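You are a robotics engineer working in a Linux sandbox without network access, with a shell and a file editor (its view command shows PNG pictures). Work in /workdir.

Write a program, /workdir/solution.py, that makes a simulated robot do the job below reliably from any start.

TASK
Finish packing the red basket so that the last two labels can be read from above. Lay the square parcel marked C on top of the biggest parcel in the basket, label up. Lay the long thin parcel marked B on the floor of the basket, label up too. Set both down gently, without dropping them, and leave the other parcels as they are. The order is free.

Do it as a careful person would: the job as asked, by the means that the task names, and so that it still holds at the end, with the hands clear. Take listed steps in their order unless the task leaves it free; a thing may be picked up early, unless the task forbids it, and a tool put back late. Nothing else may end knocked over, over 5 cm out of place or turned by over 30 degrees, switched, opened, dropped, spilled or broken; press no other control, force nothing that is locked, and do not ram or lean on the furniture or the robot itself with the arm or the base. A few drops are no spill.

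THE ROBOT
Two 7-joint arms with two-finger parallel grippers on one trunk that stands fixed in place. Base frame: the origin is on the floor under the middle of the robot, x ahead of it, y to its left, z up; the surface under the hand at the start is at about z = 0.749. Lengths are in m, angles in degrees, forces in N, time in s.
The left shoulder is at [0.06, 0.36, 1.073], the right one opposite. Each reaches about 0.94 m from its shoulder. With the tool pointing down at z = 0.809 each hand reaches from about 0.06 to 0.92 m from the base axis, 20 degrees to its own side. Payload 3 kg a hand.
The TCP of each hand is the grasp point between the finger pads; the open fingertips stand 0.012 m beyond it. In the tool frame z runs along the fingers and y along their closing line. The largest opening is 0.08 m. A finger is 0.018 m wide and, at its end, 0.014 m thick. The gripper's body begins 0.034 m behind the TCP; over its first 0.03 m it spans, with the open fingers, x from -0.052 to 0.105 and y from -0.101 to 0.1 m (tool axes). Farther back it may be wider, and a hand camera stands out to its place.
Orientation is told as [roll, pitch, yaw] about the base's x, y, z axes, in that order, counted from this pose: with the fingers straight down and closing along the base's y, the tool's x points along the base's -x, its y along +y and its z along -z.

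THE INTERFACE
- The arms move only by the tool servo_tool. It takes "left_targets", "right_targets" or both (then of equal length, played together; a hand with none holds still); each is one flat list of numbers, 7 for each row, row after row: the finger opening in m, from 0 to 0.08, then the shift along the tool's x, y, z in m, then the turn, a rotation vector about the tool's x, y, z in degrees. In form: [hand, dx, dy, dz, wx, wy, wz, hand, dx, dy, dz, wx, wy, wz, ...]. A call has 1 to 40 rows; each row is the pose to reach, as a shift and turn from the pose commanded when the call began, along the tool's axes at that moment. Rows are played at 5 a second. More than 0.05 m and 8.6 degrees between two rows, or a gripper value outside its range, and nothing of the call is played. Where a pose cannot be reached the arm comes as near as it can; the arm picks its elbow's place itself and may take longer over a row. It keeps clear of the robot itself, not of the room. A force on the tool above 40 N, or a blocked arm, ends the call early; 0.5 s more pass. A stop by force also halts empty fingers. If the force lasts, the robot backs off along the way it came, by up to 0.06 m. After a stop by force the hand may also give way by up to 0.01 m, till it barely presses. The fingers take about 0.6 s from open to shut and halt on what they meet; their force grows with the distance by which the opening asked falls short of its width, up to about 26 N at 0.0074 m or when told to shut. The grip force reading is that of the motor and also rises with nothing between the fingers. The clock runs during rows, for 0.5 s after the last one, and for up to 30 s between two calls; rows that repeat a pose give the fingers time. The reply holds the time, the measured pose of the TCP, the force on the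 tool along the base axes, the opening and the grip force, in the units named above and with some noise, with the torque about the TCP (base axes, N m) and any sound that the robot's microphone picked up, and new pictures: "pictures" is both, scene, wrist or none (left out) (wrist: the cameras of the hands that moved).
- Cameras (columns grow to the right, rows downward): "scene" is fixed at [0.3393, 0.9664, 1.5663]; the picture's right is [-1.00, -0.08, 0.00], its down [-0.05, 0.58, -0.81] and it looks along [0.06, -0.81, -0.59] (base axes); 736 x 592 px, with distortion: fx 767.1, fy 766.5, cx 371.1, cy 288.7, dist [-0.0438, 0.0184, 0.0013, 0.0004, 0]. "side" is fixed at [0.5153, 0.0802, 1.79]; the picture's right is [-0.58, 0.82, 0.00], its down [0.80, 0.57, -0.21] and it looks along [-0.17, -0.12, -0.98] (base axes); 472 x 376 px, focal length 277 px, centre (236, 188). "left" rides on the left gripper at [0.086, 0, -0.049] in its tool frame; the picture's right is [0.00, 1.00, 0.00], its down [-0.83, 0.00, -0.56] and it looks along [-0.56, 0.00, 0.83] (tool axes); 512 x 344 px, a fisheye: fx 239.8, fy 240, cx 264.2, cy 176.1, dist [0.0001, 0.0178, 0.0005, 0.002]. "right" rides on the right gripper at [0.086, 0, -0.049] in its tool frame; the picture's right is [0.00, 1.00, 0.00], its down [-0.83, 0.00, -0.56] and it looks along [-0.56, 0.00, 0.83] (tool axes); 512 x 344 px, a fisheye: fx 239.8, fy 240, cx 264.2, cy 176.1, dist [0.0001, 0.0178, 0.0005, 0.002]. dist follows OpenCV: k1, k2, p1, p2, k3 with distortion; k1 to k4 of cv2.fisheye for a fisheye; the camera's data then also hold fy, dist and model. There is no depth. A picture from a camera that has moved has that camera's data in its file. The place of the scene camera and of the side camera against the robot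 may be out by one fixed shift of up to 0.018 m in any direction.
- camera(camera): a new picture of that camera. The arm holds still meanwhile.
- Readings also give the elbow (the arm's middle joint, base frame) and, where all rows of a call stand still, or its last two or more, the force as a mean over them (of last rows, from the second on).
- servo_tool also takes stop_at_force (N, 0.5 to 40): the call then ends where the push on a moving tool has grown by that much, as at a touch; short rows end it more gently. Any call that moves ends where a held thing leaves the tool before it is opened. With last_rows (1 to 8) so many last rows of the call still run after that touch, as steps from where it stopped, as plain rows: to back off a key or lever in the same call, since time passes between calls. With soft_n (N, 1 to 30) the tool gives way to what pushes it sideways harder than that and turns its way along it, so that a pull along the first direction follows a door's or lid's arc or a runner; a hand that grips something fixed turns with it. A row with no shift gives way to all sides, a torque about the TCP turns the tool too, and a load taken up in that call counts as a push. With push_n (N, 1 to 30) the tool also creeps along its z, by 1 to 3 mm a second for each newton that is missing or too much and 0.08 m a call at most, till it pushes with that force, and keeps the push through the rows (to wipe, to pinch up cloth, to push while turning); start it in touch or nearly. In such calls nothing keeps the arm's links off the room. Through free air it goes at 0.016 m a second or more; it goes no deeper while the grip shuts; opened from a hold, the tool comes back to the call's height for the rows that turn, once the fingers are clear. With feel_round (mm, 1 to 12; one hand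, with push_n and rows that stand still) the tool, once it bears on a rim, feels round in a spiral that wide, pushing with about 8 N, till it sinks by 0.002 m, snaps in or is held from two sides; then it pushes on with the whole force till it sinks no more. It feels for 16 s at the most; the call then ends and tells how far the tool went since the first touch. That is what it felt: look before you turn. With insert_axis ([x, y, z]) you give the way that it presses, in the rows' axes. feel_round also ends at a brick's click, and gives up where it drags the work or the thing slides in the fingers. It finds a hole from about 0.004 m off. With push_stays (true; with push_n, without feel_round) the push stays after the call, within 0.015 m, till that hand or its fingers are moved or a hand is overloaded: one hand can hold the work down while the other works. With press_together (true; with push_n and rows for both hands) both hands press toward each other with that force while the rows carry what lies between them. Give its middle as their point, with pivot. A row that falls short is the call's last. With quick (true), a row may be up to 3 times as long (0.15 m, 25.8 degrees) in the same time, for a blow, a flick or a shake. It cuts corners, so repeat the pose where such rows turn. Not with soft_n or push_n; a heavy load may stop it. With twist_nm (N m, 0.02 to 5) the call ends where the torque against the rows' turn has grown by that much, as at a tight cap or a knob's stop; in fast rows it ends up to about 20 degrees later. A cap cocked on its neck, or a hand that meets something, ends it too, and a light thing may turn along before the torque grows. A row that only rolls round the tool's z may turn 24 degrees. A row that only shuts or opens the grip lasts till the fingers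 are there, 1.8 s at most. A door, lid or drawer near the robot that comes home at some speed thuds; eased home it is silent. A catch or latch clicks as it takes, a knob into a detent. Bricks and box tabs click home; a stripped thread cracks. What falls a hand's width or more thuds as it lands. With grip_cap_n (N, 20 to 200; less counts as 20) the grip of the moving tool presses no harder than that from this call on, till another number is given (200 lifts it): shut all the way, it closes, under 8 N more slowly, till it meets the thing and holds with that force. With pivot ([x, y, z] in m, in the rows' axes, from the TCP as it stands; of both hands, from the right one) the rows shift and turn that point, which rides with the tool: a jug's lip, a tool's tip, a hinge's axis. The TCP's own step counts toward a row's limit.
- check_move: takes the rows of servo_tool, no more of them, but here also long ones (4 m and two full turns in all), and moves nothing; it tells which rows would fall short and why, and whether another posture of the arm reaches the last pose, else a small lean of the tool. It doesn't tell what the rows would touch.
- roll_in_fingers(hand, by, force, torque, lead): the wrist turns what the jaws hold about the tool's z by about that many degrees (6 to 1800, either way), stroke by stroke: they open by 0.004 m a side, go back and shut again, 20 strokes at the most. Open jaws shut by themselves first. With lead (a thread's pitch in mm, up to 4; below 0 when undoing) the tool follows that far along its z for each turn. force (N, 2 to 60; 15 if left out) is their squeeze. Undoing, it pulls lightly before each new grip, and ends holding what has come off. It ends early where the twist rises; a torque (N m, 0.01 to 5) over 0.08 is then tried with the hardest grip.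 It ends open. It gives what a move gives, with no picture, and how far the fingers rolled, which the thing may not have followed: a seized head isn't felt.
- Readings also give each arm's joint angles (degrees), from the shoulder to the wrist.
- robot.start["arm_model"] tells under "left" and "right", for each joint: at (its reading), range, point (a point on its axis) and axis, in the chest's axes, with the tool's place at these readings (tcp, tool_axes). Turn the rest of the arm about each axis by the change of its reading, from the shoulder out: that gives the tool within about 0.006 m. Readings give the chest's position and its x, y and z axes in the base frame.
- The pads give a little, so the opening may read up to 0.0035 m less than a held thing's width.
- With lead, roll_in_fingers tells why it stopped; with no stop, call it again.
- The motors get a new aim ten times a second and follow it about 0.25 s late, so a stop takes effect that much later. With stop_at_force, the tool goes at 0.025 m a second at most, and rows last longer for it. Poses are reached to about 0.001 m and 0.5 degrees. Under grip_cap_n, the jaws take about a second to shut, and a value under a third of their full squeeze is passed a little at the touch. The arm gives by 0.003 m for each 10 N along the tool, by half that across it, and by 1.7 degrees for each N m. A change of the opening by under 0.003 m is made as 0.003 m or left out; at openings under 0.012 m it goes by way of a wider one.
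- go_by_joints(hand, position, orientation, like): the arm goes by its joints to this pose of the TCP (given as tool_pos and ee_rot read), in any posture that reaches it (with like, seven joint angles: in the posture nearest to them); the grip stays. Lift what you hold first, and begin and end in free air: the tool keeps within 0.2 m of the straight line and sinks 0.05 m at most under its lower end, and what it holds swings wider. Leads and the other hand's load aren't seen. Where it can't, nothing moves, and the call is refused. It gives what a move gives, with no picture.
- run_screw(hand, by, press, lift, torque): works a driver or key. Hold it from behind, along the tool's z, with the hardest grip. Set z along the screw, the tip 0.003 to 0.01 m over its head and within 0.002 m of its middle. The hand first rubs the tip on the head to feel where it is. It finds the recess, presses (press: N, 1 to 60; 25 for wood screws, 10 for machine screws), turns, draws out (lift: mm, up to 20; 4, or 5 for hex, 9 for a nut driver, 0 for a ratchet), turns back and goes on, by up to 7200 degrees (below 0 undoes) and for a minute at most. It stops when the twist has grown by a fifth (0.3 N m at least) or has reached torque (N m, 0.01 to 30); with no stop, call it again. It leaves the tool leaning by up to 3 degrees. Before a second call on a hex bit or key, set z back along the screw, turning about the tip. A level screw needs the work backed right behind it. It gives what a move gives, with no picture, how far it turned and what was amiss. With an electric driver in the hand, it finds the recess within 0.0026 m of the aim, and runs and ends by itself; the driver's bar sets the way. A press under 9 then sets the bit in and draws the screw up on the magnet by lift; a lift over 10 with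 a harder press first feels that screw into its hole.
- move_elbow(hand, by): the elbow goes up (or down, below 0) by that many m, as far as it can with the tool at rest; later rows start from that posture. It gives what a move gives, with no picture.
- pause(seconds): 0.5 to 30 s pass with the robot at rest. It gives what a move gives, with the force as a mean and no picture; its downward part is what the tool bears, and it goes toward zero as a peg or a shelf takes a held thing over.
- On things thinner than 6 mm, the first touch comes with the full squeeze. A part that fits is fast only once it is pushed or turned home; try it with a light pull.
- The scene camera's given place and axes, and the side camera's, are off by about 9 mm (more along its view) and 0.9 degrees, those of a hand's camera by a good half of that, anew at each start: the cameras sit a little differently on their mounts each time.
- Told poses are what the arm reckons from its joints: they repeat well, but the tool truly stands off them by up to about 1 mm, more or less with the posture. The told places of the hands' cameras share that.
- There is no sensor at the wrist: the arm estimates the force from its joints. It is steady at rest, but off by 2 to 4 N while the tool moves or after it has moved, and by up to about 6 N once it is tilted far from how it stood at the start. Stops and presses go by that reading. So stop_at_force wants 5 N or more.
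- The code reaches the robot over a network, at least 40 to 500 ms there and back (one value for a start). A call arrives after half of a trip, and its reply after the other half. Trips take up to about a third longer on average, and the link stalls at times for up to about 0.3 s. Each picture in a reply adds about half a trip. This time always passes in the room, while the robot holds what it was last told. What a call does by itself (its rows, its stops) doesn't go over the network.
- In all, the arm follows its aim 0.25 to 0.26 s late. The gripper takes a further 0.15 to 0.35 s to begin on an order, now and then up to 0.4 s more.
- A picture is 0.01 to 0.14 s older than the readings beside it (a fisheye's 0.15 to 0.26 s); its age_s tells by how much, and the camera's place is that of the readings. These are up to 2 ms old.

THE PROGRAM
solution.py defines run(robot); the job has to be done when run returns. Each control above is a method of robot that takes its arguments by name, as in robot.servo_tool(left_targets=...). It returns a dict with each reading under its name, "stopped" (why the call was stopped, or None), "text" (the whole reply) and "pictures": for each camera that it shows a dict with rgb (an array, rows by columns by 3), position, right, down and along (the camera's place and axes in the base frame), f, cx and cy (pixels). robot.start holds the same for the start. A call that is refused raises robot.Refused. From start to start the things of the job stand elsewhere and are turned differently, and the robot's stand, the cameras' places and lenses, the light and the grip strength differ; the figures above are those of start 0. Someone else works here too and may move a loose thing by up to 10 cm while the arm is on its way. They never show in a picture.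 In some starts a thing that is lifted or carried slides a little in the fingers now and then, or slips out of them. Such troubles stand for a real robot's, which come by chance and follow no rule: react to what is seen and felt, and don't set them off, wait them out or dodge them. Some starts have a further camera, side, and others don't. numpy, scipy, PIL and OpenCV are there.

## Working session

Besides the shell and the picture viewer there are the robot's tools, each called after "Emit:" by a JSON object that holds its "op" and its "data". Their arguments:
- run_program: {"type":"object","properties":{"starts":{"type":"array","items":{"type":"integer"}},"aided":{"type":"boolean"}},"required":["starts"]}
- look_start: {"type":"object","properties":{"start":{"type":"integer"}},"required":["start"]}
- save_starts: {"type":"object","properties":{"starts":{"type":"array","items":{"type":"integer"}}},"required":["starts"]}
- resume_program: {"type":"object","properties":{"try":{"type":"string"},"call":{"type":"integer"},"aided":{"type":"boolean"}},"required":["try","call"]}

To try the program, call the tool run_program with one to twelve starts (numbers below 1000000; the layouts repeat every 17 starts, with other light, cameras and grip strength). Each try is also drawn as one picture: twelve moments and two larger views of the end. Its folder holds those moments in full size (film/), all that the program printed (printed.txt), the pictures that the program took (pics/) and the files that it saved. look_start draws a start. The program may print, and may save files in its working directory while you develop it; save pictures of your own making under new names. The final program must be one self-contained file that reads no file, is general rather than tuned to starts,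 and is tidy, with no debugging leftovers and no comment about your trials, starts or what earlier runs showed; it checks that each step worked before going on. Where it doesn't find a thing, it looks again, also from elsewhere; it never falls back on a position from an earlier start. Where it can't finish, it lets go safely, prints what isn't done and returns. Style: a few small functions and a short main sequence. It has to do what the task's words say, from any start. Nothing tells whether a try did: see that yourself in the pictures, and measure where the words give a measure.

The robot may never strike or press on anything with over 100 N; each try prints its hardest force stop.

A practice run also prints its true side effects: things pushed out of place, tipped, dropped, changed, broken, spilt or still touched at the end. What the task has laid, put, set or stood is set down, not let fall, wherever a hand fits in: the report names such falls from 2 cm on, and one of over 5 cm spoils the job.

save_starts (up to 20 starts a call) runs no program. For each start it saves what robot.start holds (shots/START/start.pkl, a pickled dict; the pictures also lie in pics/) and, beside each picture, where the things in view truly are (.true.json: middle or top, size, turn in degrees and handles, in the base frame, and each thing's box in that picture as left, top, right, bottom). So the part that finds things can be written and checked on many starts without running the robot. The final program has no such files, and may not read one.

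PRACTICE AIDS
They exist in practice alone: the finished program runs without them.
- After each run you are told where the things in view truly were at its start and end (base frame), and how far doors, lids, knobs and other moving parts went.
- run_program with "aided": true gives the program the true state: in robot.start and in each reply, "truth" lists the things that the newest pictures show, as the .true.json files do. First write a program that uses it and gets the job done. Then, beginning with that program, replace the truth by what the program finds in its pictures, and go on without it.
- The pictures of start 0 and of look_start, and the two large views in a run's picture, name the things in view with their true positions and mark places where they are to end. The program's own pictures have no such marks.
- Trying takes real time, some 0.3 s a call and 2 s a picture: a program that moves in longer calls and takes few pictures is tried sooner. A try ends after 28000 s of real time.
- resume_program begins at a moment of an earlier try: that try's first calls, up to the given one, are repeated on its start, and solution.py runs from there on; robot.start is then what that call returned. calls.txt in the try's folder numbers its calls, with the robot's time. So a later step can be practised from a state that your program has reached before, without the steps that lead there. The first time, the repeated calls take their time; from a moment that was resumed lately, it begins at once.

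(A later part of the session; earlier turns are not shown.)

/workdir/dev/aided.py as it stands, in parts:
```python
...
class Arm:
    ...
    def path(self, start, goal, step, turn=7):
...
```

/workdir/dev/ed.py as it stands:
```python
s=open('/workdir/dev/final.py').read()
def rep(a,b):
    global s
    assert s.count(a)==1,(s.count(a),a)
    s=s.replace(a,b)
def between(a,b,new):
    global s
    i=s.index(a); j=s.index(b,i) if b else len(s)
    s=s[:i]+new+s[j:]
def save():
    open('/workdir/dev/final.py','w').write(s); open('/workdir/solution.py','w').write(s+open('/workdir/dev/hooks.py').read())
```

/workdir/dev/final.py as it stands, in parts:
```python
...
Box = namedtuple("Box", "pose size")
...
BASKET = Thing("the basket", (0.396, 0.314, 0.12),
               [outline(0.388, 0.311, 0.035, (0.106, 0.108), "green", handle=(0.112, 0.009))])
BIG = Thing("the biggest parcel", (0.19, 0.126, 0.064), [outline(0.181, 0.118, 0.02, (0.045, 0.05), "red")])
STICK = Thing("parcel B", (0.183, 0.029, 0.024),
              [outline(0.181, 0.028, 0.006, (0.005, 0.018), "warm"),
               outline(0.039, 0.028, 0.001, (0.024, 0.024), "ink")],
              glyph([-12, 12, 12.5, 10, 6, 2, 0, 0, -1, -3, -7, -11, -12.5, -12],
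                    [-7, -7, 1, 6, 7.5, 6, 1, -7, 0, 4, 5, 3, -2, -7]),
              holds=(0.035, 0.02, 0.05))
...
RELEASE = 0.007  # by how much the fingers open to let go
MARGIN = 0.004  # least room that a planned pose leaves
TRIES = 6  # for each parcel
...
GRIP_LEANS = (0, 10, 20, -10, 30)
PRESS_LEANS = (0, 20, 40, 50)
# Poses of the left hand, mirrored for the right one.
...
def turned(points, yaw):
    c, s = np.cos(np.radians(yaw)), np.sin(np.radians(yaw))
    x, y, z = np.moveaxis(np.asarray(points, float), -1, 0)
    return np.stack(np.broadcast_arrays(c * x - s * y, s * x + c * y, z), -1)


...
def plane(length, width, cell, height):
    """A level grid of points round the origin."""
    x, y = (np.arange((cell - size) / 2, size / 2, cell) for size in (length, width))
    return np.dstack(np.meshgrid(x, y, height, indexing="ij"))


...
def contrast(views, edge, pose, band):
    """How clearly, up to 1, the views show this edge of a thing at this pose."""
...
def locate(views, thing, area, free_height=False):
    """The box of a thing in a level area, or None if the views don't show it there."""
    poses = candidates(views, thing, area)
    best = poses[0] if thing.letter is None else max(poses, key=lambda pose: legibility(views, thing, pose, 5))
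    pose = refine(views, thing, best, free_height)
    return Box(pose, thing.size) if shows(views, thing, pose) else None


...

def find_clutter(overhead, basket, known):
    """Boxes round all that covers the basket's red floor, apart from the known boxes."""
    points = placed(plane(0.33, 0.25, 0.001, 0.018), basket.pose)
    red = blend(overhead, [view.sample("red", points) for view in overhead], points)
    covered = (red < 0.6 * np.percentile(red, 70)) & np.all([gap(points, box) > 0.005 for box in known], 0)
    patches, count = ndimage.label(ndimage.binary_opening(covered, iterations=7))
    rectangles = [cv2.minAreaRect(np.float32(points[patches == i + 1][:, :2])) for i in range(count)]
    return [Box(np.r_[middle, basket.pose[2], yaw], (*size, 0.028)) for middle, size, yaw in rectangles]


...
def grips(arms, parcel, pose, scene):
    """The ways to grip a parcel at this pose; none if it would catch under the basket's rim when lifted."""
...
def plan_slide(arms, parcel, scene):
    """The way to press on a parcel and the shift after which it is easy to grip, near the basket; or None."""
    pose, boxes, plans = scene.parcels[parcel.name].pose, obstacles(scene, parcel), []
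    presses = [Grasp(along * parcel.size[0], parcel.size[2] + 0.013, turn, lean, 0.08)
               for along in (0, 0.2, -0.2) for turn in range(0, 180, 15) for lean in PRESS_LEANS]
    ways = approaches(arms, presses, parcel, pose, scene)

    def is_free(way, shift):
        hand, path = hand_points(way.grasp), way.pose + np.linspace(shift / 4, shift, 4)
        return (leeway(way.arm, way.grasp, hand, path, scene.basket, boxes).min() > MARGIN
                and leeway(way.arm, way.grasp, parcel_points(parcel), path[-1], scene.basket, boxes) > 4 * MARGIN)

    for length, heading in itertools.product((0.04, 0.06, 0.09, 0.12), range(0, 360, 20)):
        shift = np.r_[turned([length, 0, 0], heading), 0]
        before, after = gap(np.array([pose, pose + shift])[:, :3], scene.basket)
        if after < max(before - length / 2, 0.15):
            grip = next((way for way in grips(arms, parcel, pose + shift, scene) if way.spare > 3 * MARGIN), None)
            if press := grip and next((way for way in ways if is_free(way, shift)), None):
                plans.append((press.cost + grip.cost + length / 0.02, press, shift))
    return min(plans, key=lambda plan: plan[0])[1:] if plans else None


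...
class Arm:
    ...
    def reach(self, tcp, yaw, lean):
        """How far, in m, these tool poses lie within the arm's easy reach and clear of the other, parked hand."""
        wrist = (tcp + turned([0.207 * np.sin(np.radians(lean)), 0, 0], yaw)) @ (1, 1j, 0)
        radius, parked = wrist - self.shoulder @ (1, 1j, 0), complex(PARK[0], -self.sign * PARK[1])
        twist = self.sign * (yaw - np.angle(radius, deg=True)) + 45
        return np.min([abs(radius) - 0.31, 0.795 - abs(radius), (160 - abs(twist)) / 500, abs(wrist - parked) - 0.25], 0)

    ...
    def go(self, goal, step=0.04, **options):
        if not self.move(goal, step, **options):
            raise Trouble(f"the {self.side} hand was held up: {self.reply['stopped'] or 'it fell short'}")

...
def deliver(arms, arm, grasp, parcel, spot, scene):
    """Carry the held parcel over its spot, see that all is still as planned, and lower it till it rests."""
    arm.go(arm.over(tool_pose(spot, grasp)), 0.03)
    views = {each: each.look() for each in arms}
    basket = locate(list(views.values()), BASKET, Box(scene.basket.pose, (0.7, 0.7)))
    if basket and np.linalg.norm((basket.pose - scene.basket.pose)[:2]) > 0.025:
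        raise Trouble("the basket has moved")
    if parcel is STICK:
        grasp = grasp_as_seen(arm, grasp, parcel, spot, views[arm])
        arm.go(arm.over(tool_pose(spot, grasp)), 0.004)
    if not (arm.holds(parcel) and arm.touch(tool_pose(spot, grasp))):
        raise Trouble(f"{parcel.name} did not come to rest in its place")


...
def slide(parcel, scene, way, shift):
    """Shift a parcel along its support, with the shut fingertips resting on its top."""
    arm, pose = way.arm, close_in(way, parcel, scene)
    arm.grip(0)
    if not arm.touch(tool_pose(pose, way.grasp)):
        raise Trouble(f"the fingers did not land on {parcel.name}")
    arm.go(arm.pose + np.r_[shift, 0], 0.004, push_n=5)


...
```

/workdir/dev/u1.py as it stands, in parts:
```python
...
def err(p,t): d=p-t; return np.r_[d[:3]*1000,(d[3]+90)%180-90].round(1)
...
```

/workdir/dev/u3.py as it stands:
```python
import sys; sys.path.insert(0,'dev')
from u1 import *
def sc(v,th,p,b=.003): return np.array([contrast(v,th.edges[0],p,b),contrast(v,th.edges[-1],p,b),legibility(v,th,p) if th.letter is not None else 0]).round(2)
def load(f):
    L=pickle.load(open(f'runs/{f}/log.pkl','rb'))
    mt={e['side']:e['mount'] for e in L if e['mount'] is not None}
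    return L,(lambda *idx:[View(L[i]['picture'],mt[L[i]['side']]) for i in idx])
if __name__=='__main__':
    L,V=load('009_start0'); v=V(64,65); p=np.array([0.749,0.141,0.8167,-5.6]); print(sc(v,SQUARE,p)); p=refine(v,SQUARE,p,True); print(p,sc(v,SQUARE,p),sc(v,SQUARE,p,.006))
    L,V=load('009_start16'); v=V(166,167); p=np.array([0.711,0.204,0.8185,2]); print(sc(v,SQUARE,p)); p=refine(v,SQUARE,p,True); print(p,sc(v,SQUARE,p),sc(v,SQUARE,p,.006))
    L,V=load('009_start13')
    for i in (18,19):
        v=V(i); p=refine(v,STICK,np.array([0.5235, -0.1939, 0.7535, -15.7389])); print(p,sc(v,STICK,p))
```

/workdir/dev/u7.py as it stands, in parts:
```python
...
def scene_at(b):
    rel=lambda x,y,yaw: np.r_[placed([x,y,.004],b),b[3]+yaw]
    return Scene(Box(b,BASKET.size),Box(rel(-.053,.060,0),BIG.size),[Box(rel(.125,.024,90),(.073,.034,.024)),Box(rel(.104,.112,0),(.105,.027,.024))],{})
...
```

Emit:
{"op": "run_program", "data": {"starts": [13], "aided": true}}

```text
start 13: the program ran to its end; ended at 273 s after 100 calls; force stops 0; side effects: basket red was pushed out of place; picture: runs/016_start13/film.png
truly, at the start (base frame, m): square parcel middle [0.339, 0.099, 0.769], turned -174.0 degrees; big parcel middle [0.723, 0.093, 0.789], turned -97.0 degrees; thin stick parcel middle [0.524, -0.194, 0.765], turned -16.0 degrees; red basket top [0.657, 0.047, 0.757], turned -96.0 degrees; red basket middle [0.657, 0.047, 0.813], turned -96.0 degrees; tiny parcel middle [0.667, -0.081, 0.764], turned -7.0 degrees
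truly, at the end (base frame, m): square parcel middle [0.339, 0.099, 0.769], turned -174.0 degrees; big parcel middle [0.745, 0.144, 0.789], turned -103.0 degrees; thin stick parcel middle [0.599, -0.22, 0.765], turned -16.0 degrees; red basket top [0.675, 0.106, 0.757], turned -103.0 degrees; tiny parcel middle [0.671, -0.023, 0.764], turned -14.0 degrees; short roll parcel middle [0.761, -0.021, 0.768], turned -103.0 degrees; red basket middle [0.675, 0.106, 0.813], turned -103.0 degrees
truly, parts that move: left drawer of the table slides from 0 (shut) to 310 (open) mm: 0 at the start, 0 to 0 on the way, 0 at the end
-76 50 (-0.01, -0.06) 0.002 touch True z [0.0152 0.0152 0.0135] f [ 1.3 -1.2  1.1] [-0.3 -0.7  6.8] [0.3 0.  1.7] True None moved [0.002 0.005 0.    0.   ] 0
-76 50 (-0.01, -0.06) 0.002 touch True z [0.0151 0.0151 0.0131] f [-0.2  0.9  1.9] [ 0.7 -0.3  5.2] [ 0.4 -0.6  2.2] True None moved [0.003 0.005 0.    0.   ] 0
-76 40 (0, -0.05) 0.002 touch True z [0.0157 0.0156 0.0154] f [0.9 0.2 3.1] [-0.3  0.   7.9] [0.7 1.9 7.9] True None moved [ 0.001 -0.05   0.     0.   ] 0
-16 40 (0, 0.05) 0.002 touch True z [0.0157 0.0157 0.0157] f [2.1 0.2 2.1] [0.1 0.4 4.2] [-0.2 -3.9  7. ] True None moved [ 0.     0.049  0.    -1.   ] 0
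-16 20 (0, -0.05) 0.002 touch True z [0.015  0.0151 0.0148] f [0.5 0.  0.9] [-2.5 -1.2 14.3] [-0.1  1.4  4.2] True None moved [ 0.002 -0.049  0.    -2.   ] 0
-16 0 (0, 0.05) 0.003 touch True z [0.0129 0.0127 0.0127] f [ 0.1 -0.9  0.8] [-2.1 -1.7  8.4] [-1.  -2.9  8.3] True None moved [0.   0.05 0.   0.  ] 0
-16 50 (0, -0.05) 0.002 touch True z [0.0151 0.0151 0.0149] f [0.8 0.9 1.5] [1.3 0.6 4.1] [-0.7  2.   5.8] True None moved [-0.001 -0.033  0.     4.   ] 0
-16 -20 (0.0, 0.05) 0.002 touch True z [0.0154 0.015  0.0149] f [0.2 0.2 2.2] [1.2 0.2 5.3] [ 0.6 -1.1  6. ] True None moved [ 0.     0.049  0.    -1.   ] 0
-76 20 (0, -0.05) 0.002 touch True z [0.0152 0.015  0.0149] f [ 0.8 -0.6  1.4] [1.7 1.3 6.2] [-0.5  0.6  6.2] True None moved [ 0.    -0.051  0.     0.   ] 0
-76 50 (0.05, 0) 0.002 touch True z [0.0152 0.0151 0.0147] f [ 1.9 -1.5  2.6] [ 0.2 -1.5 12.3] [-2.1 -1.1  8. ] True None moved [ 0.018 -0.001  0.     0.   ] 0
-76 50 (-0.05, 0) 0.001 touch True z [0.0151 0.0151 0.0151] f [0.1 0.4 3.1] [ 0.2 -0.5  5.2] [1.6 0.2 3.6] True None moved [0. 0. 0. 0.] 0
-76 30 (0.05, 0) 0.002 touch True z [0.0155 0.0153 0.0155] f [-1.  -1.6  6.3] [-1.   0.4  6.9] [-0.8 -0.9  7.6] True None moved [0.05 0.   0.   0.  ] 0
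```

```bash
cd /workdir/dev && python - <<'E'
from ed import *
rep('PRESS_LEANS = (0, 20, 40, 50)','PRESS_LEANS = (0, 20, 40)  # beyond these the pads no longer bear on the parcel')
rep('for along in (0, 0.2, -0.2) for turn','for along in (0, 0.17, -0.17, 0.34, -0.34) for turn')
rep('''    arm.go(arm.pose + np.r_[shift, 0], 0.004, push_n=5)
''','''    arm.go(arm.pose - (0, 0, PRESS, 0, 0), 0.001)
    arm.go(arm.pose + np.r_[shift, 0], 0.004)
''')
rep('''MARGIN = 0.004''','''PRESS = 0.002  # by how much the arm gives when its fingertips press on a parcel
MARGIN = 0.004''')
save()
E
cat > u8.py <<'E'
from u7 import *
for b,p,th in [([0.6565,0.0463,0.7536,-96.5],[0.5235,-0.1937,0.7536,-15.35],STICK),([0.6565,0.0463,0.7536,-96.5],[0.5276,-0.1765,0.7536,-15.8],STICK),([0.6565,0.0463,0.7536,-96.5],[0.5286,-0.1593,0.7536,-16.5],STICK),([0.6565,0.0463,0.7536,-96.5],[0.5017,-0.1588,0.7536,-16.1],STICK)]:
    sc=scene_at(np.array(b)); sc.parcels[th.name]=Box(np.array(p),th.size); t=time.time(); pl=plan_slide(arms,th,sc)
    print(p,len(grips(arms,th,np.array(p),sc)),'%.1fs'%(time.time()-t),pl and (pl[0].arm.side,np.array(pl[0].grasp),pl[0].pose,round(pl[0].spare,3),pl[1]))
E
python u8.py; (python u7.py 1 100 > /tmp/a.txt &  python u7.py 2 100 > /tmp/b.txt; wait); cat /tmp/a.txt /tmp/b.txt
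```

```text
[0.5235, -0.1937, 0.7536, -15.35] 0 1.1s ('right', array([  0.   ,   0.037, 105.   ,  40.   ,   0.08 ]), array([   0.523,   -0.194,    0.754, -195.35 ]), np.float64(0.011), array([-0.01 , -0.059,  0.   ,  0.   ]))
[0.5276, -0.1765, 0.7536, -15.8] 0 0.9s ('right', array([  0.   ,   0.037, 105.   ,  40.   ,   0.08 ]), array([   0.528,   -0.176,    0.754, -195.8  ]), np.float64(0.005), array([-0.045, -0.078,  0.   ,  0.   ]))
[0.5286, -0.1593, 0.7536, -16.5] 0 0.9s None
[0.5017, -0.1588, 0.7536, -16.1] 0 0.9s ('right', array([ 0.062,  0.037,  0.   , 20.   ,  0.08 ]), array([  0.502,  -0.159,   0.754, 163.9  ]), np.float64(0.008), array([-0.06,  0.  ,  0.  ,  0.  ]))
parcel B [  0.646  -0.086   0.75  -24.299] basket [  0.668   0.13  -92.073] gap 0.018 0.8s ('right', array([ -0.062,   0.037, 120.   ,  40.   ,   0.08 ]), np.float64(0.008), array([-0.016, -0.089,  0.   ,  0.   ]))
parcel C [ 0.624  0.396  0.75  17.458] basket [  0.658   0.106 -85.368] gap 0.094 1.0s ('left', array([  0.   ,   0.045, 105.   ,   0.   ,   0.08 ]), np.float64(0.025), array([0.02 , 0.035, 0.   , 0.   ]))
parcel B [ 0.507 -0.273  0.75  82.313] basket [  0.634  -0.003 -95.507] gap 0.083 1.0s ('right', array([  0.   ,   0.037, 165.   ,   0.   ,   0.08 ]), np.float64(0.028), array([-0.031, -0.026,  0.   ,  0.   ]))
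parcel C [  0.558   0.278   0.75  -78.246] basket [  0.686   0.018 -92.809] gap 0.056 1.0s ('left', array([-0.013,  0.045, 30.   ,  0.   ,  0.08 ]), np.float64(0.017), array([0.038, 0.014, 0.   , 0.   ]))
parcel C [ 0.447  0.084  0.75  56.502] basket [  0.673   0.123 -93.008] gap 0.067 0.8s ('left', array([  0.   ,   0.045, 120.   ,   0.   ,   0.08 ]), np.float64(0.015), array([-0.056,  0.021,  0.   ,  0.   ]))
parcel B [ 0.455  0.044  0.75  64.064] basket [  0.682  -0.014 -88.691] gap 0.069 0.8s ('left', array([  0.   ,   0.037, 120.   ,   0.   ,   0.08 ]), np.float64(0.016), array([-0.038,  0.014,  0.   ,  0.   ]))
parcel C [  0.459  -0.117   0.75  -51.785] basket [  0.639   0.091 -86.872] gap 0.034 0.8s ('right', array([ 0.026,  0.045, 45.   , 40.   ,  0.08 ]), np.float64(0.016), array([-0.085,  0.031,  0.   ,  0.   ]))
parcel C [ 0.51   0.305  0.75  14.749] basket [  0.64    0.07  -96.573] gap 0.020 0.8s None
parcel B [ 0.646 -0.076  0.75  84.822] basket [  0.714   0.207 -91.68 ] gap 0.087 0.7s ('right', array([  0.   ,   0.037, 165.   ,   0.   ,   0.08 ]), np.float64(0.029), array([-0.031, -0.026,  0.   ,  0.   ]))
parcel C [ 0.495  0.374  0.75  46.536] basket [  0.691   0.127 -97.928] gap 0.073 0.9s ('left', array([ 0.   ,  0.045, 75.   ,  0.   ,  0.08 ]), np.float64(0.021), array([-0.038,  0.014,  0.   ,  0.   ]))
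parcel B [ 0.714 -0.175  0.75  13.784] basket [  0.676   0.05  -96.308] gap 0.022 0.8s ('right', array([ 0.062,  0.037, 90.   , 40.   ,  0.08 ]), np.float64(0.008), array([-0.016, -0.089,  0.   ,  0.   ]))
parcel B [  0.48    0.046   0.75  -44.374] basket [  0.698  -0.037 -85.639] gap 0.054 0.7s ('left', array([-0.031,  0.037, 30.   ,  0.   ,  0.08 ]), np.float64(0.019), array([-0.038,  0.014,  0.   ,  0.   ]))
parcel C [  0.464  -0.077   0.75  -23.108] basket [  0.653   0.008 -85.882] gap 0.037 0.9s ('right', array([ 0.013,  0.045, 15.   , 40.   ,  0.08 ]), np.float64(0.015), array([-0.038,  0.014,  0.   ,  0.   ]))
parcel B [  0.517  -0.292   0.75  -53.262] basket [  0.641  -0.041 -97.398] gap 0.067 0.7s ('right', array([  0.   ,   0.037, 135.   ,   0.   ,   0.08 ]), np.float64(0.015), array([-0.038, -0.014,  0.   ,  0.   ]))
parcel C [  0.46    0.002   0.75  -83.342] basket [  0.639   0.18  -90.1  ] gap 0.021 0.8s None
parcel C [ 0.517 -0.05   0.75  84.25 ] basket [  0.701   0.002 -87.299] gap 0.030 0.9s None
parcel C [ 0.483  0.245  0.75  81.36 ] basket [  0.637   0.108 -97.394] gap 0.013 0.9s None
parcel B [ 0.552  0.068  0.75  81.512] basket [  0.714   0.216 -93.03 ] gap -0.002 0.8s None
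parcel C [ 0.587 -0.055  0.75   8.141] basket [  0.678   0.168 -87.253] gap 0.021 0.9s None
parcel C [  0.491   0.345   0.75  -65.175] basket [  0.692   0.202 -86.854] gap 0.036 0.9s None
parcel C [  0.699  -0.12    0.75  -26.711] basket [  0.703   0.099 -95.905] gap 0.020 0.8s None
parcel B [ 0.524  0.001  0.75  84.072] basket [  0.697   0.136 -94.625] gap 0.004 0.9s None
parcel C [  0.504   0.138   0.75  -80.223] basket [  0.68    0.158 -88.213] gap 0.020 0.8s None
[574, 95, 10]
parcel C [  0.532   0.401   0.75  -16.705] basket [  0.711   0.175 -92.994] gap 0.037 1.1s ('left', array([  0.026,   0.045, 120.   ,   0.   ,   0.08 ]), np.float64(0.021), array([-0.02 ,  0.035,  0.   ,  0.   ]))
parcel C [ 0.545  0.223  0.75  78.722] basket [  0.705  -0.023 -92.142] gap 0.043 1.0s ('left', array([-0.026,  0.045, 60.   ,  0.   ,  0.08 ]), np.float64(0.018), array([0.02 , 0.035, 0.   , 0.   ]))
parcel B [  0.493   0.076   0.75  -49.207] basket [  0.698   0.105 -89.975] gap 0.048 0.8s ('left', array([-0.031,  0.037, 45.   ,  0.   ,  0.08 ]), np.float64(0.014), array([-0.04,  0.  ,  0.  ,  0.  ]))
parcel C [  0.519   0.404   0.75  -78.476] basket [  0.712   0.21  -97.227] gap 0.059 0.9s ('left', array([-0.026,  0.045, 15.   ,  0.   ,  0.08 ]), np.float64(0.015), array([-0.007,  0.039,  0.   ,  0.   ]))
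parcel B [  0.512  -0.041   0.75  -16.919] basket [  0.67    0.167 -87.288] gap 0.012 0.8s ('right', array([-0.062,  0.037, 60.   ,  0.   ,  0.08 ]), np.float64(0.017), array([-0.038, -0.014,  0.   ,  0.   ]))
parcel C [  0.425  -0.06    0.75  -62.867] basket [  0.651  -0.032 -95.807] gap 0.065 0.8s ('right', array([-0.013,  0.045, 75.   ,  0.   ,  0.08 ]), np.float64(0.016), array([-0.056,  0.021,  0.   ,  0.   ]))
parcel C [ 0.694 -0.09   0.75  37.473] basket [  0.631   0.157 -96.185] gap 0.041 0.8s ('right', array([ 0.013,  0.045, 60.   , 40.   ,  0.08 ]), np.float64(0.016), array([-0.01 , -0.059,  0.   ,  0.   ]))
parcel C [  0.495  -0.081   0.75  -51.943] basket [  0.715  -0.003 -87.16 ] gap 0.066 0.8s ('right', array([-0.013,  0.045, 60.   ,  0.   ,  0.08 ]), np.float64(0.02), array([-0.04,  0.  ,  0.  ,  0.  ]))
parcel B [ 0.653 -0.133  0.75  18.403] basket [  0.652   0.111 -95.57 ] gap 0.044 0.8s ('right', array([-0.062,  0.037, 60.   ,  0.   ,  0.08 ]), np.float64(0.015), array([-0.01 , -0.059,  0.   ,  0.   ]))
parcel B [  0.714  -0.159   0.75  -58.835] basket [  0.691   0.096 -93.86 ] gap 0.054 0.5s ('right', array([  0.031,   0.037, 135.   ,   0.   ,   0.08 ]), np.float64(0.025), array([-0.03 , -0.052,  0.   ,  0.   ]))
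parcel C [  0.566   0.298   0.75  -70.099] basket [  0.687   0.054 -87.459] gap 0.051 0.9s ('left', array([-0.026,  0.045, 15.   ,  0.   ,  0.08 ]), np.float64(0.021), array([0.031, 0.026, 0.   , 0.   ]))
parcel C [ 0.472  0.175  0.75  22.059] basket [  0.671   0.075 -87.718] gap 0.038 0.8s ('left', array([  0.026,   0.045, 165.   ,   0.   ,   0.08 ]), np.float64(0.009), array([-0.04,  0.  ,  0.  ,  0.  ]))
parcel B [ 0.698 -0.08   0.75  29.4  ] basket [  0.711   0.188 -92.752] gap 0.071 0.9s ('right', array([ 0.   ,  0.037, 45.   ,  0.   ,  0.08 ]), np.float64(0.015), array([-0.031, -0.026,  0.   ,  0.   ]))
parcel B [ 0.641 -0.036  0.75   4.006] basket [  0.667   0.184 -95.492] gap 0.023 0.9s None
parcel C [  0.498   0.033   0.75  -68.483] basket [  0.684   0.218 -94.276] gap 0.014 0.9s None
parcel C [ 0.471  0.3    0.75  88.186] basket [  0.653   0.135 -86.792] gap 0.015 0.9s None
parcel C [  0.573  -0.107   0.75  -40.618] basket [  0.717   0.111 -87.786] gap 0.014 0.8s None
parcel B [ 0.718 -0.28   0.75  -0.308] basket [  0.631  -0.049 -96.516] gap 0.022 1.0s None
parcel B [  0.499   0.029   0.75  -80.059] basket [  0.68    0.136 -92.2  ] gap 0.020 0.9s None
parcel C [  0.497  -0.067   0.75  -88.604] basket [  0.687   0.025 -97.008] gap 0.020 0.9s None
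parcel C [  0.467   0.031   0.75  -75.625] basket [  0.645  -0.019 -86.275] gap 0.017 0.9s None
parcel B [  0.667  -0.235   0.75  -11.886] basket [  0.664  -0.016 -88.903] gap 0.021 0.9s None
parcel B [  0.59   -0.045   0.75  -12.212] basket [  0.714   0.163 -97.722] gap 0.024 0.9s None
[568, 94, 10]
```

```bash
cd /workdir && cat dev/u1.py | head -20; cut -c1-220 runs/015_start227/notes.txt | grep -v "None$"; python - <<'E'
import pickle
L=pickle.load(open('/workdir/runs/015_start227/log.pkl','rb'))
for i,e in enumerate(L): print(i,e['side'],e['tag'],e['pose'].round(3))
E
```

```text
import sys,glob,pickle; sys.path.insert(0,'dev')
from final import *
np.set_printoptions(precision=3,suppress=True,linewidth=200)
M=pickle.load(open('dev/mounts4.pkl','rb'))
def tp(K,n): k=K[n]; return np.array([*k['centre'][:2],k['foot_top_z'][0],k['yaw']])
def err(p,t): d=p-t; return np.r_[d[:3]*1000,(d[3]+90)%180-90].round(1)
if __name__=='__main__':
  for f in sorted(glob.glob('runs/00[567]*/log.pkl')):
    if (f,'left') not in M: continue
    out=[]
    for e in pickle.load(open(f,'rb')):
        if e['tag'].startswith('over'):
            v=[View(e['picture'],M[f,e['side']])]; t=tp(e['K'],'big parcel'); p=refine(v,BIG,t)
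            b=locate(v,BIG,Box(t,(.5,.5)))
            out+=[e['tag'][5:9],err(p,t),round(contrast(v,BIG.edges[0],p,.003),2), b and err(b.pose,t)]
    print(f[9:17],*out)
calibrate 4.7s [-0.1529, 1.442, 6.7307] [-0.1912, 0.1852, -0.0936]
calibrate 2.4s [0.6973, -2.6961, 6.3878] [-0.1062, -0.9436, -0.1608]
locate 0.5s the basket 16 0.75 [0.7771, 0.0626, 0.7462, -87.4249] [0.5106] False
locate 0.9s the basket 2 0.75 [0.7783, 0.0627, 0.7468, -87.3558] [0.762] False
locate 0.5s the biggest parcel 2 0.7508 [0.8367, 0.1199, 0.7508, -87.7019] [0.713] False
locate 25.0s parcel B 18 0.7468 [0.4963, -0.3971, 0.7468, 17.604] [0.8013, 0.8904] 0.9389
locate 26.7s parcel C 18 0.7468 [0.4154, 0.3424, 0.7468, 49.0807] [0.5002, 0.8495] 0.9497
find_clutter 0.4s [0.894, -0.0361, 0.7468, 2.6442, 0.027, 0.103] [0.808, -0.06, 0.7468, 2.6442, 0.071, 0.033]
find_spot 9.5s right [0.035, 0.018, 0.0, 0.0, 0.049] [0.7622, -0.002, 0.7508, 171.875] 0.0117
  grip right 123.0 0.049 0.049 0.1 [0.5289, -0.3857, 0.936]
close_in 17.3s right [0.035, 0.018, 0.0, 0.0, 0.049] [0.4963, -0.3971, 0.7468, 17.604] [0.4966, -0.3971, 0.7468, 17.3678] 0.1605
  grip right 142.0 0 0.029 31.6 [0.529, -0.3863, 0.7646]
locate 0.2s the basket 2 0.7468 [0.7772, 0.0712, 0.7468, -87.9291] [0.2745] False
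grasp_as_seen 0.2s [0.0332, 0.0184, 0.0, 0.0, 0.049]
  move right 170.6 [0.7293, 0.0027, 0.7601, 171.875, 0.0] [0.7297, 0.0026, 0.7685, 171.6, 0.0] stopped in row 28 (right hand): the force on the tool changed by as much as was asked; the commanded pose now  [-1.5, -1.4, 3
  grip right 172.6 0.036 0.036 0.0 [0.7297, 0.0026, 0.7685]
  grip left 175.5 0.08 0.08 0.1 [0.3802, 0.4397, 1.1202]
  grip right 187.3 0.08 0.08 0.0 [0.3799, -0.4402, 1.1201]
locate 1.5s the basket 2 0.75 [0.7782, 0.0629, 0.7467, -87.3329] [0.7595] False
locate 1.1s the biggest parcel 2 0.7507 [0.8366, 0.1201, 0.7507, -87.6979] [0.7144] False
locate 4.6s parcel B 2 0.7507 [0.7637, -0.0015, 0.7507, -8.4331] [0.8933, 0.8583] 0.9266
locate 7.3s parcel C 4 0.7467 [0.4153, 0.3415, 0.7467, 49.1686] [0.3938, 0.6788] 0.9335
find_clutter 0.1s [0.8939, -0.0358, 0.7467, 2.6671, 0.027, 0.103] [0.8079, -0.0594, 0.7467, 2.6671, 0.071, 0.034]
find_spot 2.1s left [0.0, 0.018, 0.0, 0.0, 0.08] [0.8139, 0.1376, 0.8147, 2.5] 0.0003
find_spot 2.1s left [0.0, 0.018, 0.0, 0.0, 0.08] [0.8139, 0.1376, 0.8147, 2.5] 0.0003
find_spot 1.7s left [0.0, 0.018, 0.0, 10.0, 0.08] [0.8366, 0.1201, 0.8147, -177.8125] 0.013
  grip left 229.3 0.08 0.08 0.1 [0.4145, 0.3414, 0.9363]
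close_in 14.3s left [0.0, 0.018, 0.0, 10.0, 0.08] [0.4153, 0.3415, 0.7467, -130.8314] [0.4153, 0.3412, 0.7467, -130.8204] 0.025
  grip left 248.5 0 0.0732 30.8 [0.4154, 0.3409, 0.7651]
locate 0.1s the basket 2 0.7467 [0.7302, 0.099, 0.7467, 3.3616] [0.215] False
  move left 282.7 [0.4153, 0.3412, 0.7557, -130.8204, 10.0] [0.4157, 0.3411, 0.7651, -130.7, 9.9] stopped in row 26 (left hand): the force on the tool changed by as much as was asked; the commanded pose now l [-0.3, 2.7,
  grip left 284.5 0.08 0.08 0.0 [0.4156, 0.3411, 0.7651]
  grip left 294.5 0.08 0.08 0.1 [0.3798, 0.4396, 1.1195]
  grip right 297.3 0.08 0.08 0.1 [0.3808, -0.4404, 1.1205]
locate 1.2s the basket 2 0.75 [0.7782, 0.0628, 0.7468, -87.3403] [0.7608] False
locate 0.8s the biggest parcel 2 0.7508 [0.8365, 0.1199, 0.7508, -87.6311] [0.7153] False
locate 3.4s parcel B 2 0.7508 [0.7638, -0.0016, 0.7508, -8.5875] [0.9011, 0.8726] 0.9252
locate 4.6s parcel C 4 0.7468 [0.4158, 0.3418, 0.7468, 48.4789] [0.3867, 0.6805] 0.9348
find_clutter 0.1s [0.8939, -0.0359, 0.7468, 2.6597, 0.027, 0.103] [0.808, -0.0599, 0.7468, 2.6597, 0.071, 0.033]
find_spot 2.1s left [0.0, 0.018, 0.0, 0.0, 0.08] [0.8138, 0.1375, 0.8148, 2.8125] 0.0003
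find_spot 1.4s left [0.0, 0.018, 0.0, 0.0, 0.08] [0.8138, 0.1375, 0.8148, 2.8125] 0.0003
find_spot 0.9s left [0.0, 0.018, 0.0, -10.0, 0.08] [0.8365, 0.1199, 0.8148, 2.5] 0.013
  grip left 339.0 0.08 0.08 0.1 [0.4165, 0.3427, 0.937]
close_in 14.2s left [0.0, 0.018, 0.0, -10.0, 0.08] [0.4158, 0.3418, 0.7468, -131.5211] [0.4156, 0.3404, 0.7468, -130.2986] 0.0698
  grip left 358.6 0 0.0735 31.4 [0.4151, 0.3405, 0.7649]
  move left 383.0 [0.8365, 0.1199, 0.8238, 2.5, -10.0] [0.8364, 0.1203, 0.8324, 2.7, -10.1] stopped in row 29 (left hand): the force on the tool changed by as much as was asked; the commanded pose now l [0.9, 3.0, 0.4] 0
  grip left 384.5 0.08 0.08 0.0 [0.8364, 0.1202, 0.8323]
  grip left 394.4 0.08 0.08 0.2 [0.3795, 0.4392, 1.1209]
  grip right 397.2 0.08 0.08 0.0 [0.3797, -0.4401, 1.1195]
locate 0.2s the basket 2 0.75 [0.7782, 0.063, 0.747, -87.3467] [0.7593] False
locate 0.1s the biggest parcel 2 0.751 [0.8364, 0.1197, 0.751, -87.6135] [0.7224] False
locate 0.7s parcel B 2 0.751 [0.764, -0.0016, 0.751, -7.9501] [0.9159, 0.8654] 0.922
locate 0.5s parcel C 2 0.815 [0.8336, 0.1205, 0.815, 2.4355] [-0.1089, 0.9309] 0.9302
find_clutter 0.0s [0.8939, -0.0358, 0.747, 2.6533, 0.027, 0.103] [0.808, -0.0598, 0.747, 2.6533, 0.071, 0.033]
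0 left 7.3 [  0.42   0.38   1.02 -20.    35.2 ]
1 left 10.8 [  0.399   0.1     1.02  -30.2    24.9  ]
2 left 13.8 [  0.479   0.201   1.03  -29.7   -10.1  ]
3 left 20.1 [ 5.600e-01  1.190e-01  1.020e+00 -1.704e+02  4.990e+01]
4 left 23.7 [   0.52     0.201    1.04  -180.       0.   ]
5 left 28.6 [  0.56    0.3     1.031 -90.     10.2  ]
6 left 33.2 [0.541 0.239 1.059 0.3   5.2  ]
7 left 36.9 [  0.38    0.442   1.121 -20.3     4.9  ]
8 right 42.8 [ 0.42  -0.379  1.019 19.8   34.9  ]
9 right 46.4 [ 0.399 -0.1    1.02  30.1   25.1  ]
10 right 49.5 [ 0.48  -0.201  1.03  30.1   -9.9  ]
11 right 55.9 [ 5.610e-01 -1.200e-01  1.020e+00  1.699e+02  5.010e+01]
12 right 59.5 [ 5.200e-01 -2.000e-01  1.040e+00  1.799e+02 -1.000e-01]
13 right 64.0 [ 0.56  -0.3    1.031 89.9   10.3  ]
14 right 68.5 [ 0.54 -0.24  1.06  0.    5.  ]
15 right 72.2 [ 0.38 -0.44  1.12 20.1   4.9 ]
16 left 80.6 [ 7.300e-01  8.200e-02  1.055e+00 -1.697e+02  2.480e+01]
17 right 92.9 [7.310e-01 4.200e-02 1.055e+00 1.699e+02 2.510e+01]
18 right 128.2 [ 0.53  -0.386  0.857 17.5   -0.1  ]
19 right 132.1 [ 0.53  -0.387  0.821 17.5   -0.1  ]
20 left 86.9 [  0.382   0.441   1.121 -20.2     4.9  ]
21 right 151.8 [ 7.270e-01  3.000e-03  9.370e-01  1.717e+02 -2.000e-01]
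22 left 175.5 [  0.38   0.44   1.12 -20.3    5.  ]
23 right 187.3 [ 0.38 -0.44  1.12 20.2   4.7 ]
24 left 194.6 [ 7.330e-01  8.400e-02  1.056e+00 -1.697e+02  2.480e+01]
25 right 206.8 [7.320e-01 4.200e-02 1.054e+00 1.698e+02 2.470e+01]
26 left 234.5 [   0.416    0.342    0.857 -130.8     10.1  ]
27 left 238.2 [   0.415    0.342    0.821 -129.8     10.1  ]
28 left 258.6 [ 8.370e-01  1.200e-01  9.360e-01 -1.776e+02  1.000e+01]
29 right 213.5 [ 0.38  -0.44   1.122 19.9    4.9  ]
30 left 294.5 [  0.38   0.44   1.12 -20.2    4.8 ]
31 right 297.3 [ 0.381 -0.44   1.12  20.     5.   ]
32 left 304.3 [ 7.320e-01  8.300e-02  1.055e+00 -1.702e+02  2.510e+01]
33 right 316.4 [7.300e-01 4.400e-02 1.056e+00 1.702e+02 2.470e+01]
34 left 344.4 [   0.415    0.342    0.857 -131.7     -9.8  ]
35 left 348.2 [   0.416    0.341    0.821 -131.3     -9.9  ]
36 left 368.8 [  0.836   0.119   0.938   2.2   -10.3  ]
37 right 322.9 [ 0.38  -0.44   1.118 19.9    4.6  ]
38 left 394.4 [  0.379   0.439   1.121 -19.9     5.   ]
39 right 397.2 [ 0.38 -0.44  1.12 20.    5.2 ]
40 left 404.5 [ 7.320e-01  8.200e-02  1.055e+00 -1.701e+02  2.490e+01]
41 right 416.5 [7.320e-01 4.400e-02 1.058e+00 1.701e+02 2.510e+01]
```

```bash
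cd /workdir && cat > dev/u9.py <<'E'
import sys,glob,re,ast; sys.path.insert(0,'dev')
from u3 import *
rng=np.random.default_rng(0)
for f in sorted(glob.glob('runs/01[045]_*/log.pkl')):
    r=f.split('/')[1]; L,V=load(r); N=open(f'runs/{r}/notes.txt').read()
    b=np.array(ast.literal_eval(re.search(r'the basket 2 0.75 (\[.*?\])',N).group(1)))
    g=np.array(ast.literal_eval(re.search(r'biggest parcel 2 \S+ (\[.*?\])',N).group(1)))
    for i in range(16,len(L)-1):
        a,c=L[i],L[i+1]
        if a['side']=='left' and c['side']=='right' and sorted([round(a['pose'][2],1),round(c['pose'][2],1)])==[0.9,1.1] and abs(min(a['pose'][2],c['pose'][2])-b[2]-.19)<.01:
            v=V(i,i+1); loc=locate(v,BASKET,Box(b,(.7,.7)))
            cb=lambda p:contrast(v,BASKET.edges[0],p,.006); cg=lambda p:contrast(v,BIG.edges[0],p,.006)
            sh=[np.r_[turned([d,0,0],h),0] for d in (.03,.05,.08,.1) for h in range(0,360,15)]
            both=[cb(b+s)+cg(g+s) for s in sh]
            print(r,i,'L' if a['pose'][2]<1 else 'R','known %.2f %.2f'%(cb(b),cg(g)),'shifted max %.2f %.2f sum %.2f'%(max(cb(b+s) for s in sh),max(cg(g+s) for s in sh),max(both)),'loc',loc and (err(loc.pose,b),round(cb(loc.pose),2)))
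E
python dev/u9.py
```

```text
010_start204 20 R known 0.43 0.34 shifted max 0.16 0.19 sum 0.34 loc (array([-0.8,  9.4,  0. , -0.2]), np.float64(0.35))
010_start204 28 L known 0.27 0.64 shifted max 0.16 0.35 sum 0.51 loc None
010_start205 26 R known 0.43 0.35 shifted max 0.19 0.20 sum 0.37 loc (array([-0.2,  9.2,  0. , -0.6]), np.float64(0.37))
010_start205 34 L known 0.26 0.60 shifted max 0.15 0.34 sum 0.43 loc None
010_start206 44 R known 0.45 0.56 shifted max 0.21 0.33 sum 0.49 loc (array([-0.1, -0.5,  0. , -0.4]), np.float64(0.45))
010_start206 52 L known 0.27 0.55 shifted max 0.15 0.37 sum 0.52 loc None
010_start207 50 L known 0.39 0.31 shifted max 0.18 0.18 sum 0.36 loc (array([-0.3, -3.4,  0. , -1. ]), np.float64(0.4))
010_start207 58 L known 0.31 0.62 shifted max 0.15 0.39 sum 0.54 loc (array([ 0.1,  4.3,  0. , -0.4]), np.float64(0.3))
010_start208 20 R known 0.44 0.34 shifted max 0.21 0.22 sum 0.36 loc (array([-2.2, -2.7,  0. , -0.7]), np.float64(0.44))
010_start208 28 L known 0.32 0.59 shifted max 0.15 0.40 sum 0.51 loc (array([ 0.8, -0.5,  0. ,  0.2]), np.float64(0.31))
010_start209 26 R known 0.37 0.29 shifted max 0.16 0.19 sum 0.31 loc (array([ 5. , 10. ,  0. ,  1.3]), np.float64(0.29))
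010_start209 34 L known 0.46 0.47 shifted max 0.34 0.36 sum 0.48 loc (array([-2.9,  4.4,  0. , -1.8]), np.float64(0.45))
010_start210 26 R known 0.41 0.31 shifted max 0.18 0.20 sum 0.37 loc (array([ 3.2, 10.6,  0. ,  1.4]), np.float64(0.32))
010_start210 34 L known 0.45 0.42 shifted max 0.20 0.32 sum 0.45 loc (array([-9.7,  0.7,  0. ,  0.2]), np.float64(0.17))
010_start211 26 R known 0.40 0.31 shifted max 0.14 0.21 sum 0.34 loc (array([ 0.3,  9. ,  0. , -0.5]), np.float64(0.34))
010_start211 34 L known 0.32 0.60 shifted max 0.20 0.35 sum 0.41 loc (array([-4.2, -4.8,  0. ,  2.5]), np.float64(0.29))
010_start212 20 R known 0.46 0.37 shifted max 0.18 0.20 sum 0.36 loc (array([-0.7, -0.3,  0. , -0. ]), np.float64(0.46))
010_start212 28 L known 0.32 0.62 shifted max 0.16 0.37 sum 0.51 loc (array([-8.6, -6. ,  0. ,  4.3]), np.float64(0.27))
010_start213 20 R known 0.46 0.54 shifted max 0.23 0.34 sum 0.49 loc (array([-2. , -0.3,  0. , -0.1]), np.float64(0.47))
010_start213 28 L known 0.46 0.28 shifted max 0.24 0.30 sum 0.52 loc (array([-0.6, -0.3,  0. , -0. ]), np.float64(0.47))
010_start217 26 R known 0.43 0.42 shifted max 0.15 0.26 sum 0.40 loc (array([ 1.5, 10.8,  0. ,  0.1]), np.float64(0.34))
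010_start217 40 L known 0.31 0.64 shifted max 0.17 0.39 sum 0.57 loc (array([-1. , -3.6,  0. ,  2.6]), np.float64(0.3))
010_start220 20 R known 0.44 0.38 shifted max 0.21 0.22 sum 0.41 loc (array([-1.5,  9.3,  0. ,  0. ]), np.float64(0.37))
010_start220 28 L known 0.45 0.08 shifted max 0.25 0.30 sum 0.41 loc (array([ 0.4, -0.3,  0. , -0.1]), np.float64(0.45))
014_start214 26 R known 0.43 0.33 shifted max 0.20 0.19 sum 0.39 loc (array([-1.2,  8.4,  0. , -0.4]), np.float64(0.38))
014_start214 34 L known 0.49 0.44 shifted max 0.23 0.33 sum 0.50 loc (array([-9.5,  0.9,  0. ,  0. ]), np.float64(0.21))
014_start215 20 L known 0.32 0.28 shifted max 0.14 0.22 sum 0.33 loc (array([-1.8,  9.1,  0. , -0.1]), np.float64(0.25))
014_start216 20 R known 0.48 0.60 shifted max 0.23 0.37 sum 0.50 loc (array([-0.6, -1.5,  0. , -0.6]), np.float64(0.49))
014_start216 28 L known 0.50 0.30 shifted max 0.28 0.35 sum 0.53 loc (array([-1.2,  0.5,  0. , -0.1]), np.float64(0.51))
014_start218 20 R known 0.41 0.34 shifted max 0.16 0.22 sum 0.38 loc (array([-1. ,  8.1,  0. ,  0.1]), np.float64(0.36))
014_start218 28 L known 0.37 0.57 shifted max 0.17 0.36 sum 0.51 loc (array([-3.1,  5.4,  0. , -2. ]), np.float64(0.35))
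014_start219 20 R known 0.43 0.60 shifted max 0.22 0.38 sum 0.48 loc (array([-2.2, -1.3,  0. , -0.3]), np.float64(0.44))
014_start219 28 L known 0.32 0.61 shifted max 0.17 0.40 sum 0.42 loc (array([-3.3,  5. ,  0. , -2.1]), np.float64(0.29))
014_start223 20 R known 0.44 0.33 shifted max 0.24 0.24 sum 0.44 loc (array([-2.9,  9.3,  0. , -0.3]), np.float64(0.4))
014_start223 28 L known 0.27 0.50 shifted max 0.17 0.34 sum 0.49 loc None
014_start224 26 L known 0.39 0.33 shifted max 0.18 0.19 sum 0.37 loc (array([-0.6, -1.6,  0. , -0.7]), np.float64(0.4))
014_start226 20 R known 0.42 0.49 shifted max 0.17 0.36 sum 0.45 loc (array([-0.1, 10. ,  0. ,  0.1]), np.float64(0.35))
014_start226 28 L known 0.38 0.51 shifted max 0.27 0.33 sum 0.43 loc (array([ 0.4,  5.3,  0. , -0.2]), np.float64(0.35))
014_start227 20 R known 0.39 0.32 shifted max 0.18 0.22 sum 0.36 loc (array([-1.8,  7.3,  0. , -0.7]), np.float64(0.36))
014_start227 28 L known 0.27 0.32 shifted max 0.17 0.38 sum 0.39 loc None
014_start230 20 R known 0.61 0.51 shifted max 0.40 0.36 sum 0.57 loc (array([1. , 0.4, 0. , 0.1]), np.float64(0.59))
014_start230 34 R known 0.55 0.60 shifted max 0.28 0.43 sum 0.61 loc (array([-8.1,  1.7,  0. ,  0.4]), np.float64(0.34))
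014_start234 158 L known 0.32 0.57 shifted max 0.18 0.39 sum 0.57 loc (array([-0.7,  3.6,  0. , -0.7]), np.float64(0.31))
014_start237 26 R known 0.46 0.36 shifted max 0.19 0.24 sum 0.40 loc (array([-1.2, -0.8,  0. , -0.1]), np.float64(0.46))
014_start237 40 L known 0.31 0.46 shifted max 0.17 0.26 sum 0.33 loc (array([ 1.6,  2.7,  0. , -0.9]), np.float64(0.3))
015_start215 26 R known 0.46 0.37 shifted max 0.20 0.21 sum 0.36 loc (array([ 0.5, -1.3,  0. , -0.3]), np.float64(0.46))
015_start215 40 L known 0.38 0.31 shifted max 0.21 0.31 sum 0.48 loc (array([0.8, 0. , 0. , 0.1]), np.float64(0.37))
015_start227 20 R known 0.40 0.33 shifted max 0.18 0.20 sum 0.36 loc (array([-1. ,  8.5,  0. , -0.6]), np.float64(0.35))
015_start227 28 L known 0.47 0.34 shifted max 0.21 0.30 sum 0.44 loc (array([-48.1,  36.3,   0. , -89.3]), np.float64(0.23))
015_start227 36 L known 0.25 0.54 shifted max 0.14 0.37 sum 0.40 loc None
015_start234 182 L known 0.30 0.51 shifted max 0.19 0.43 sum 0.62 loc (array([-2.4, -1.5,  0. ,  1.3]), np.float64(0.31))
015_start241 26 R known 0.39 0.27 shifted max 0.19 0.18 sum 0.34 loc (array([-3.2,  7.7,  0. , -0.5]), np.float64(0.39))
015_start241 34 L known 0.28 0.30 shifted max 0.16 0.32 sum 0.45 loc (array([-4.1,  6.6,  0. , -1.7]), np.float64(0.28))
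015_start244 26 R known 0.39 0.28 shifted max 0.18 0.20 sum 0.36 loc (array([-2.2,  7.9,  0. , -0.6]), np.float64(0.36))
015_start244 34 L known 0.43 0.30 shifted max 0.26 0.32 sum 0.50 loc (array([-0.3,  1.2,  0. , -0.2]), np.float64(0.43))
015_start248 20 R known 0.44 0.33 shifted max 0.20 0.21 sum 0.39 loc (array([-2. ,  9.2,  0. , -0.2]), np.float64(0.37))
015_start248 34 L known 0.63 0.41 shifted max 0.32 0.35 sum 0.61 loc (array([-6.6,  1.7,  0. , -0.3]), np.float64(0.45))
015_start249 20 R known 0.39 0.33 shifted max 0.14 0.23 sum 0.36 loc (array([ 0.8, -2.5,  0. , -0.5]), np.float64(0.39))
015_start249 28 L known 0.31 0.48 shifted max 0.26 0.32 sum 0.38 loc (array([ 1.5,  3.2,  0. , -1.1]), np.float64(0.26))
015_start250 20 R known 0.46 0.54 shifted max 0.23 0.34 sum 0.46 loc (array([-0.7, -1.3,  0. , -0.3]), np.float64(0.46))
015_start250 28 L known 0.50 0.28 shifted max 0.29 0.34 sum 0.51 loc (array([-0.6,  0.7,  0. , -0.2]), np.float64(0.5))
015_start251 164 L known 0.33 0.64 shifted max 0.16 0.40 sum 0.56 loc (array([ 1.1,  5.2,  0. , -0.7]), np.float64(0.34))
015_start254 20 R known 0.45 0.36 shifted max 0.20 0.23 sum 0.39 loc (array([-0.3, -3.4,  0. , -0.4]), np.float64(0.45))
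015_start254 34 L known 0.47 0.40 shifted max 0.24 0.34 sum 0.53 loc (array([-10.5,   0.6,   0. ,  -0.2]), np.float64(0.16))
015_start258 26 R known 0.41 0.32 shifted max 0.22 0.20 sum 0.38 loc (array([-0.6,  8.3,  0. , -0.4]), np.float64(0.39))
015_start258 34 L known 0.29 0.32 shifted max 0.17 0.32 sum 0.49 loc (array([ 6.9,  3.5,  0. , -2.6]), np.float64(0.23))
015_start268 164 L known 0.29 0.66 shifted max 0.23 0.40 sum 0.56 loc None
```

```bash
cd /workdir/dev && python - <<'E'
from ed import *
rep('''    basket = locate(list(views.values()), BASKET, Box(scene.basket.pose, (0.7, 0.7)))
    if basket and np.linalg.norm((basket.pose - scene.basket.pose)[:2]) > 0.025:
''','''    if has_moved(views.values(), scene.basket):
''')
rep('''def find_clutter(''','''def has_moved(views, basket):
    """Whether the basket shows best some way off the place where it was seen."""
    shifts = plane(0.21, 0.21, 0.01, 0).reshape(-1, 3)
    best = max(shifts, key=lambda shift: contrast(views, BASKET.edges[0], basket.pose + (*shift, 0), 0.006))
    return np.linalg.norm(best) > 0.025


def find_clutter(''')
rep('''        return np.min([abs(radius) - 0.31, 0.795 - abs(radius), (160 - abs(twist)) / 500, abs(wrist - parked) - 0.25], 0)''','''        limits = abs(radius) - 0.31, 0.795 - abs(radius), (160 - abs(twist)) / 500, abs(wrist - parked) - 0.25
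        return np.min(limits, 0)''')
save()
E
cd /workdir; python - <<'E'
import re
s=open('dev/u9.py').read()
i=s.index("            v=V(i,i+1)")
s=s[:i]+"""            v={1:V(i)[0],2:V(i+1)[0]}.values(); import time; t=time.time(); fa=has_moved(v,Box(b,BASKET.size)); t=time.time()-t
            det=[has_moved(v,Box(b+np.r_[turned([rng.uniform(.04,.1),0,0],rng.uniform(0,360)),rng.uniform(-10,10)],BASKET.size)) for _ in range(3)]
            R.append([fa,np.mean(det),t])
print(len(R),np.mean(R,0))
"""
open('dev/u10.py','w').write('R=[]\n'+s)
E
python dev/u10.py; grep -h grasp_as_seen runs/01*/notes.txt | awk '{print $3,$4}' | tr '\n' ' '; awk 'length>120' dev/final.py
```

```text
67 [0.    0.995 0.092]
[0.035, 0.0183, [0.0348, 0.0196, [0.0355, 0.0187, [0.0344, 0.0187, [0.0351, 0.0164, [0.0353, 0.0189, [0.0338, 0.019, [0.0341, 0.0181, [0.0323, 0.0189, [0.0348, 0.0177, [0.0502, 0.0173, [0.0343, 0.0177, [0.0346, 0.0173, [0.0342, 0.0176, [0.0348, 0.0173, [0.0354, 0.0172, [0.0339, 0.018, [0.0337, 0.0171, [0.0198, 0.0179, [0.0348, 0.0175, [0.0343, 0.018, [0.035, 0.0182, [0.0498, 0.019, [0.0351, 0.0176, [0.0341, 0.0175, [0.0351, 0.0183, [0.035, 0.0173, [0.0362, 0.0167, [0.0344, 0.0176, [0.0362, 0.0156, [0.0333, 0.0191, [0.0349, 0.0177, [0.0344, 0.0174, [0.0198, 0.0176, [0.0354, 0.0179, [0.0338, 0.0191, [0.0332, 0.0184, [0.0353, 0.0176, [0.0345, 0.0178, [0.0355, 0.0171, [0.0357, 0.0174, [0.035, 0.0178, [0.034, 0.0182, [0.0347, 0.0184, 
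```

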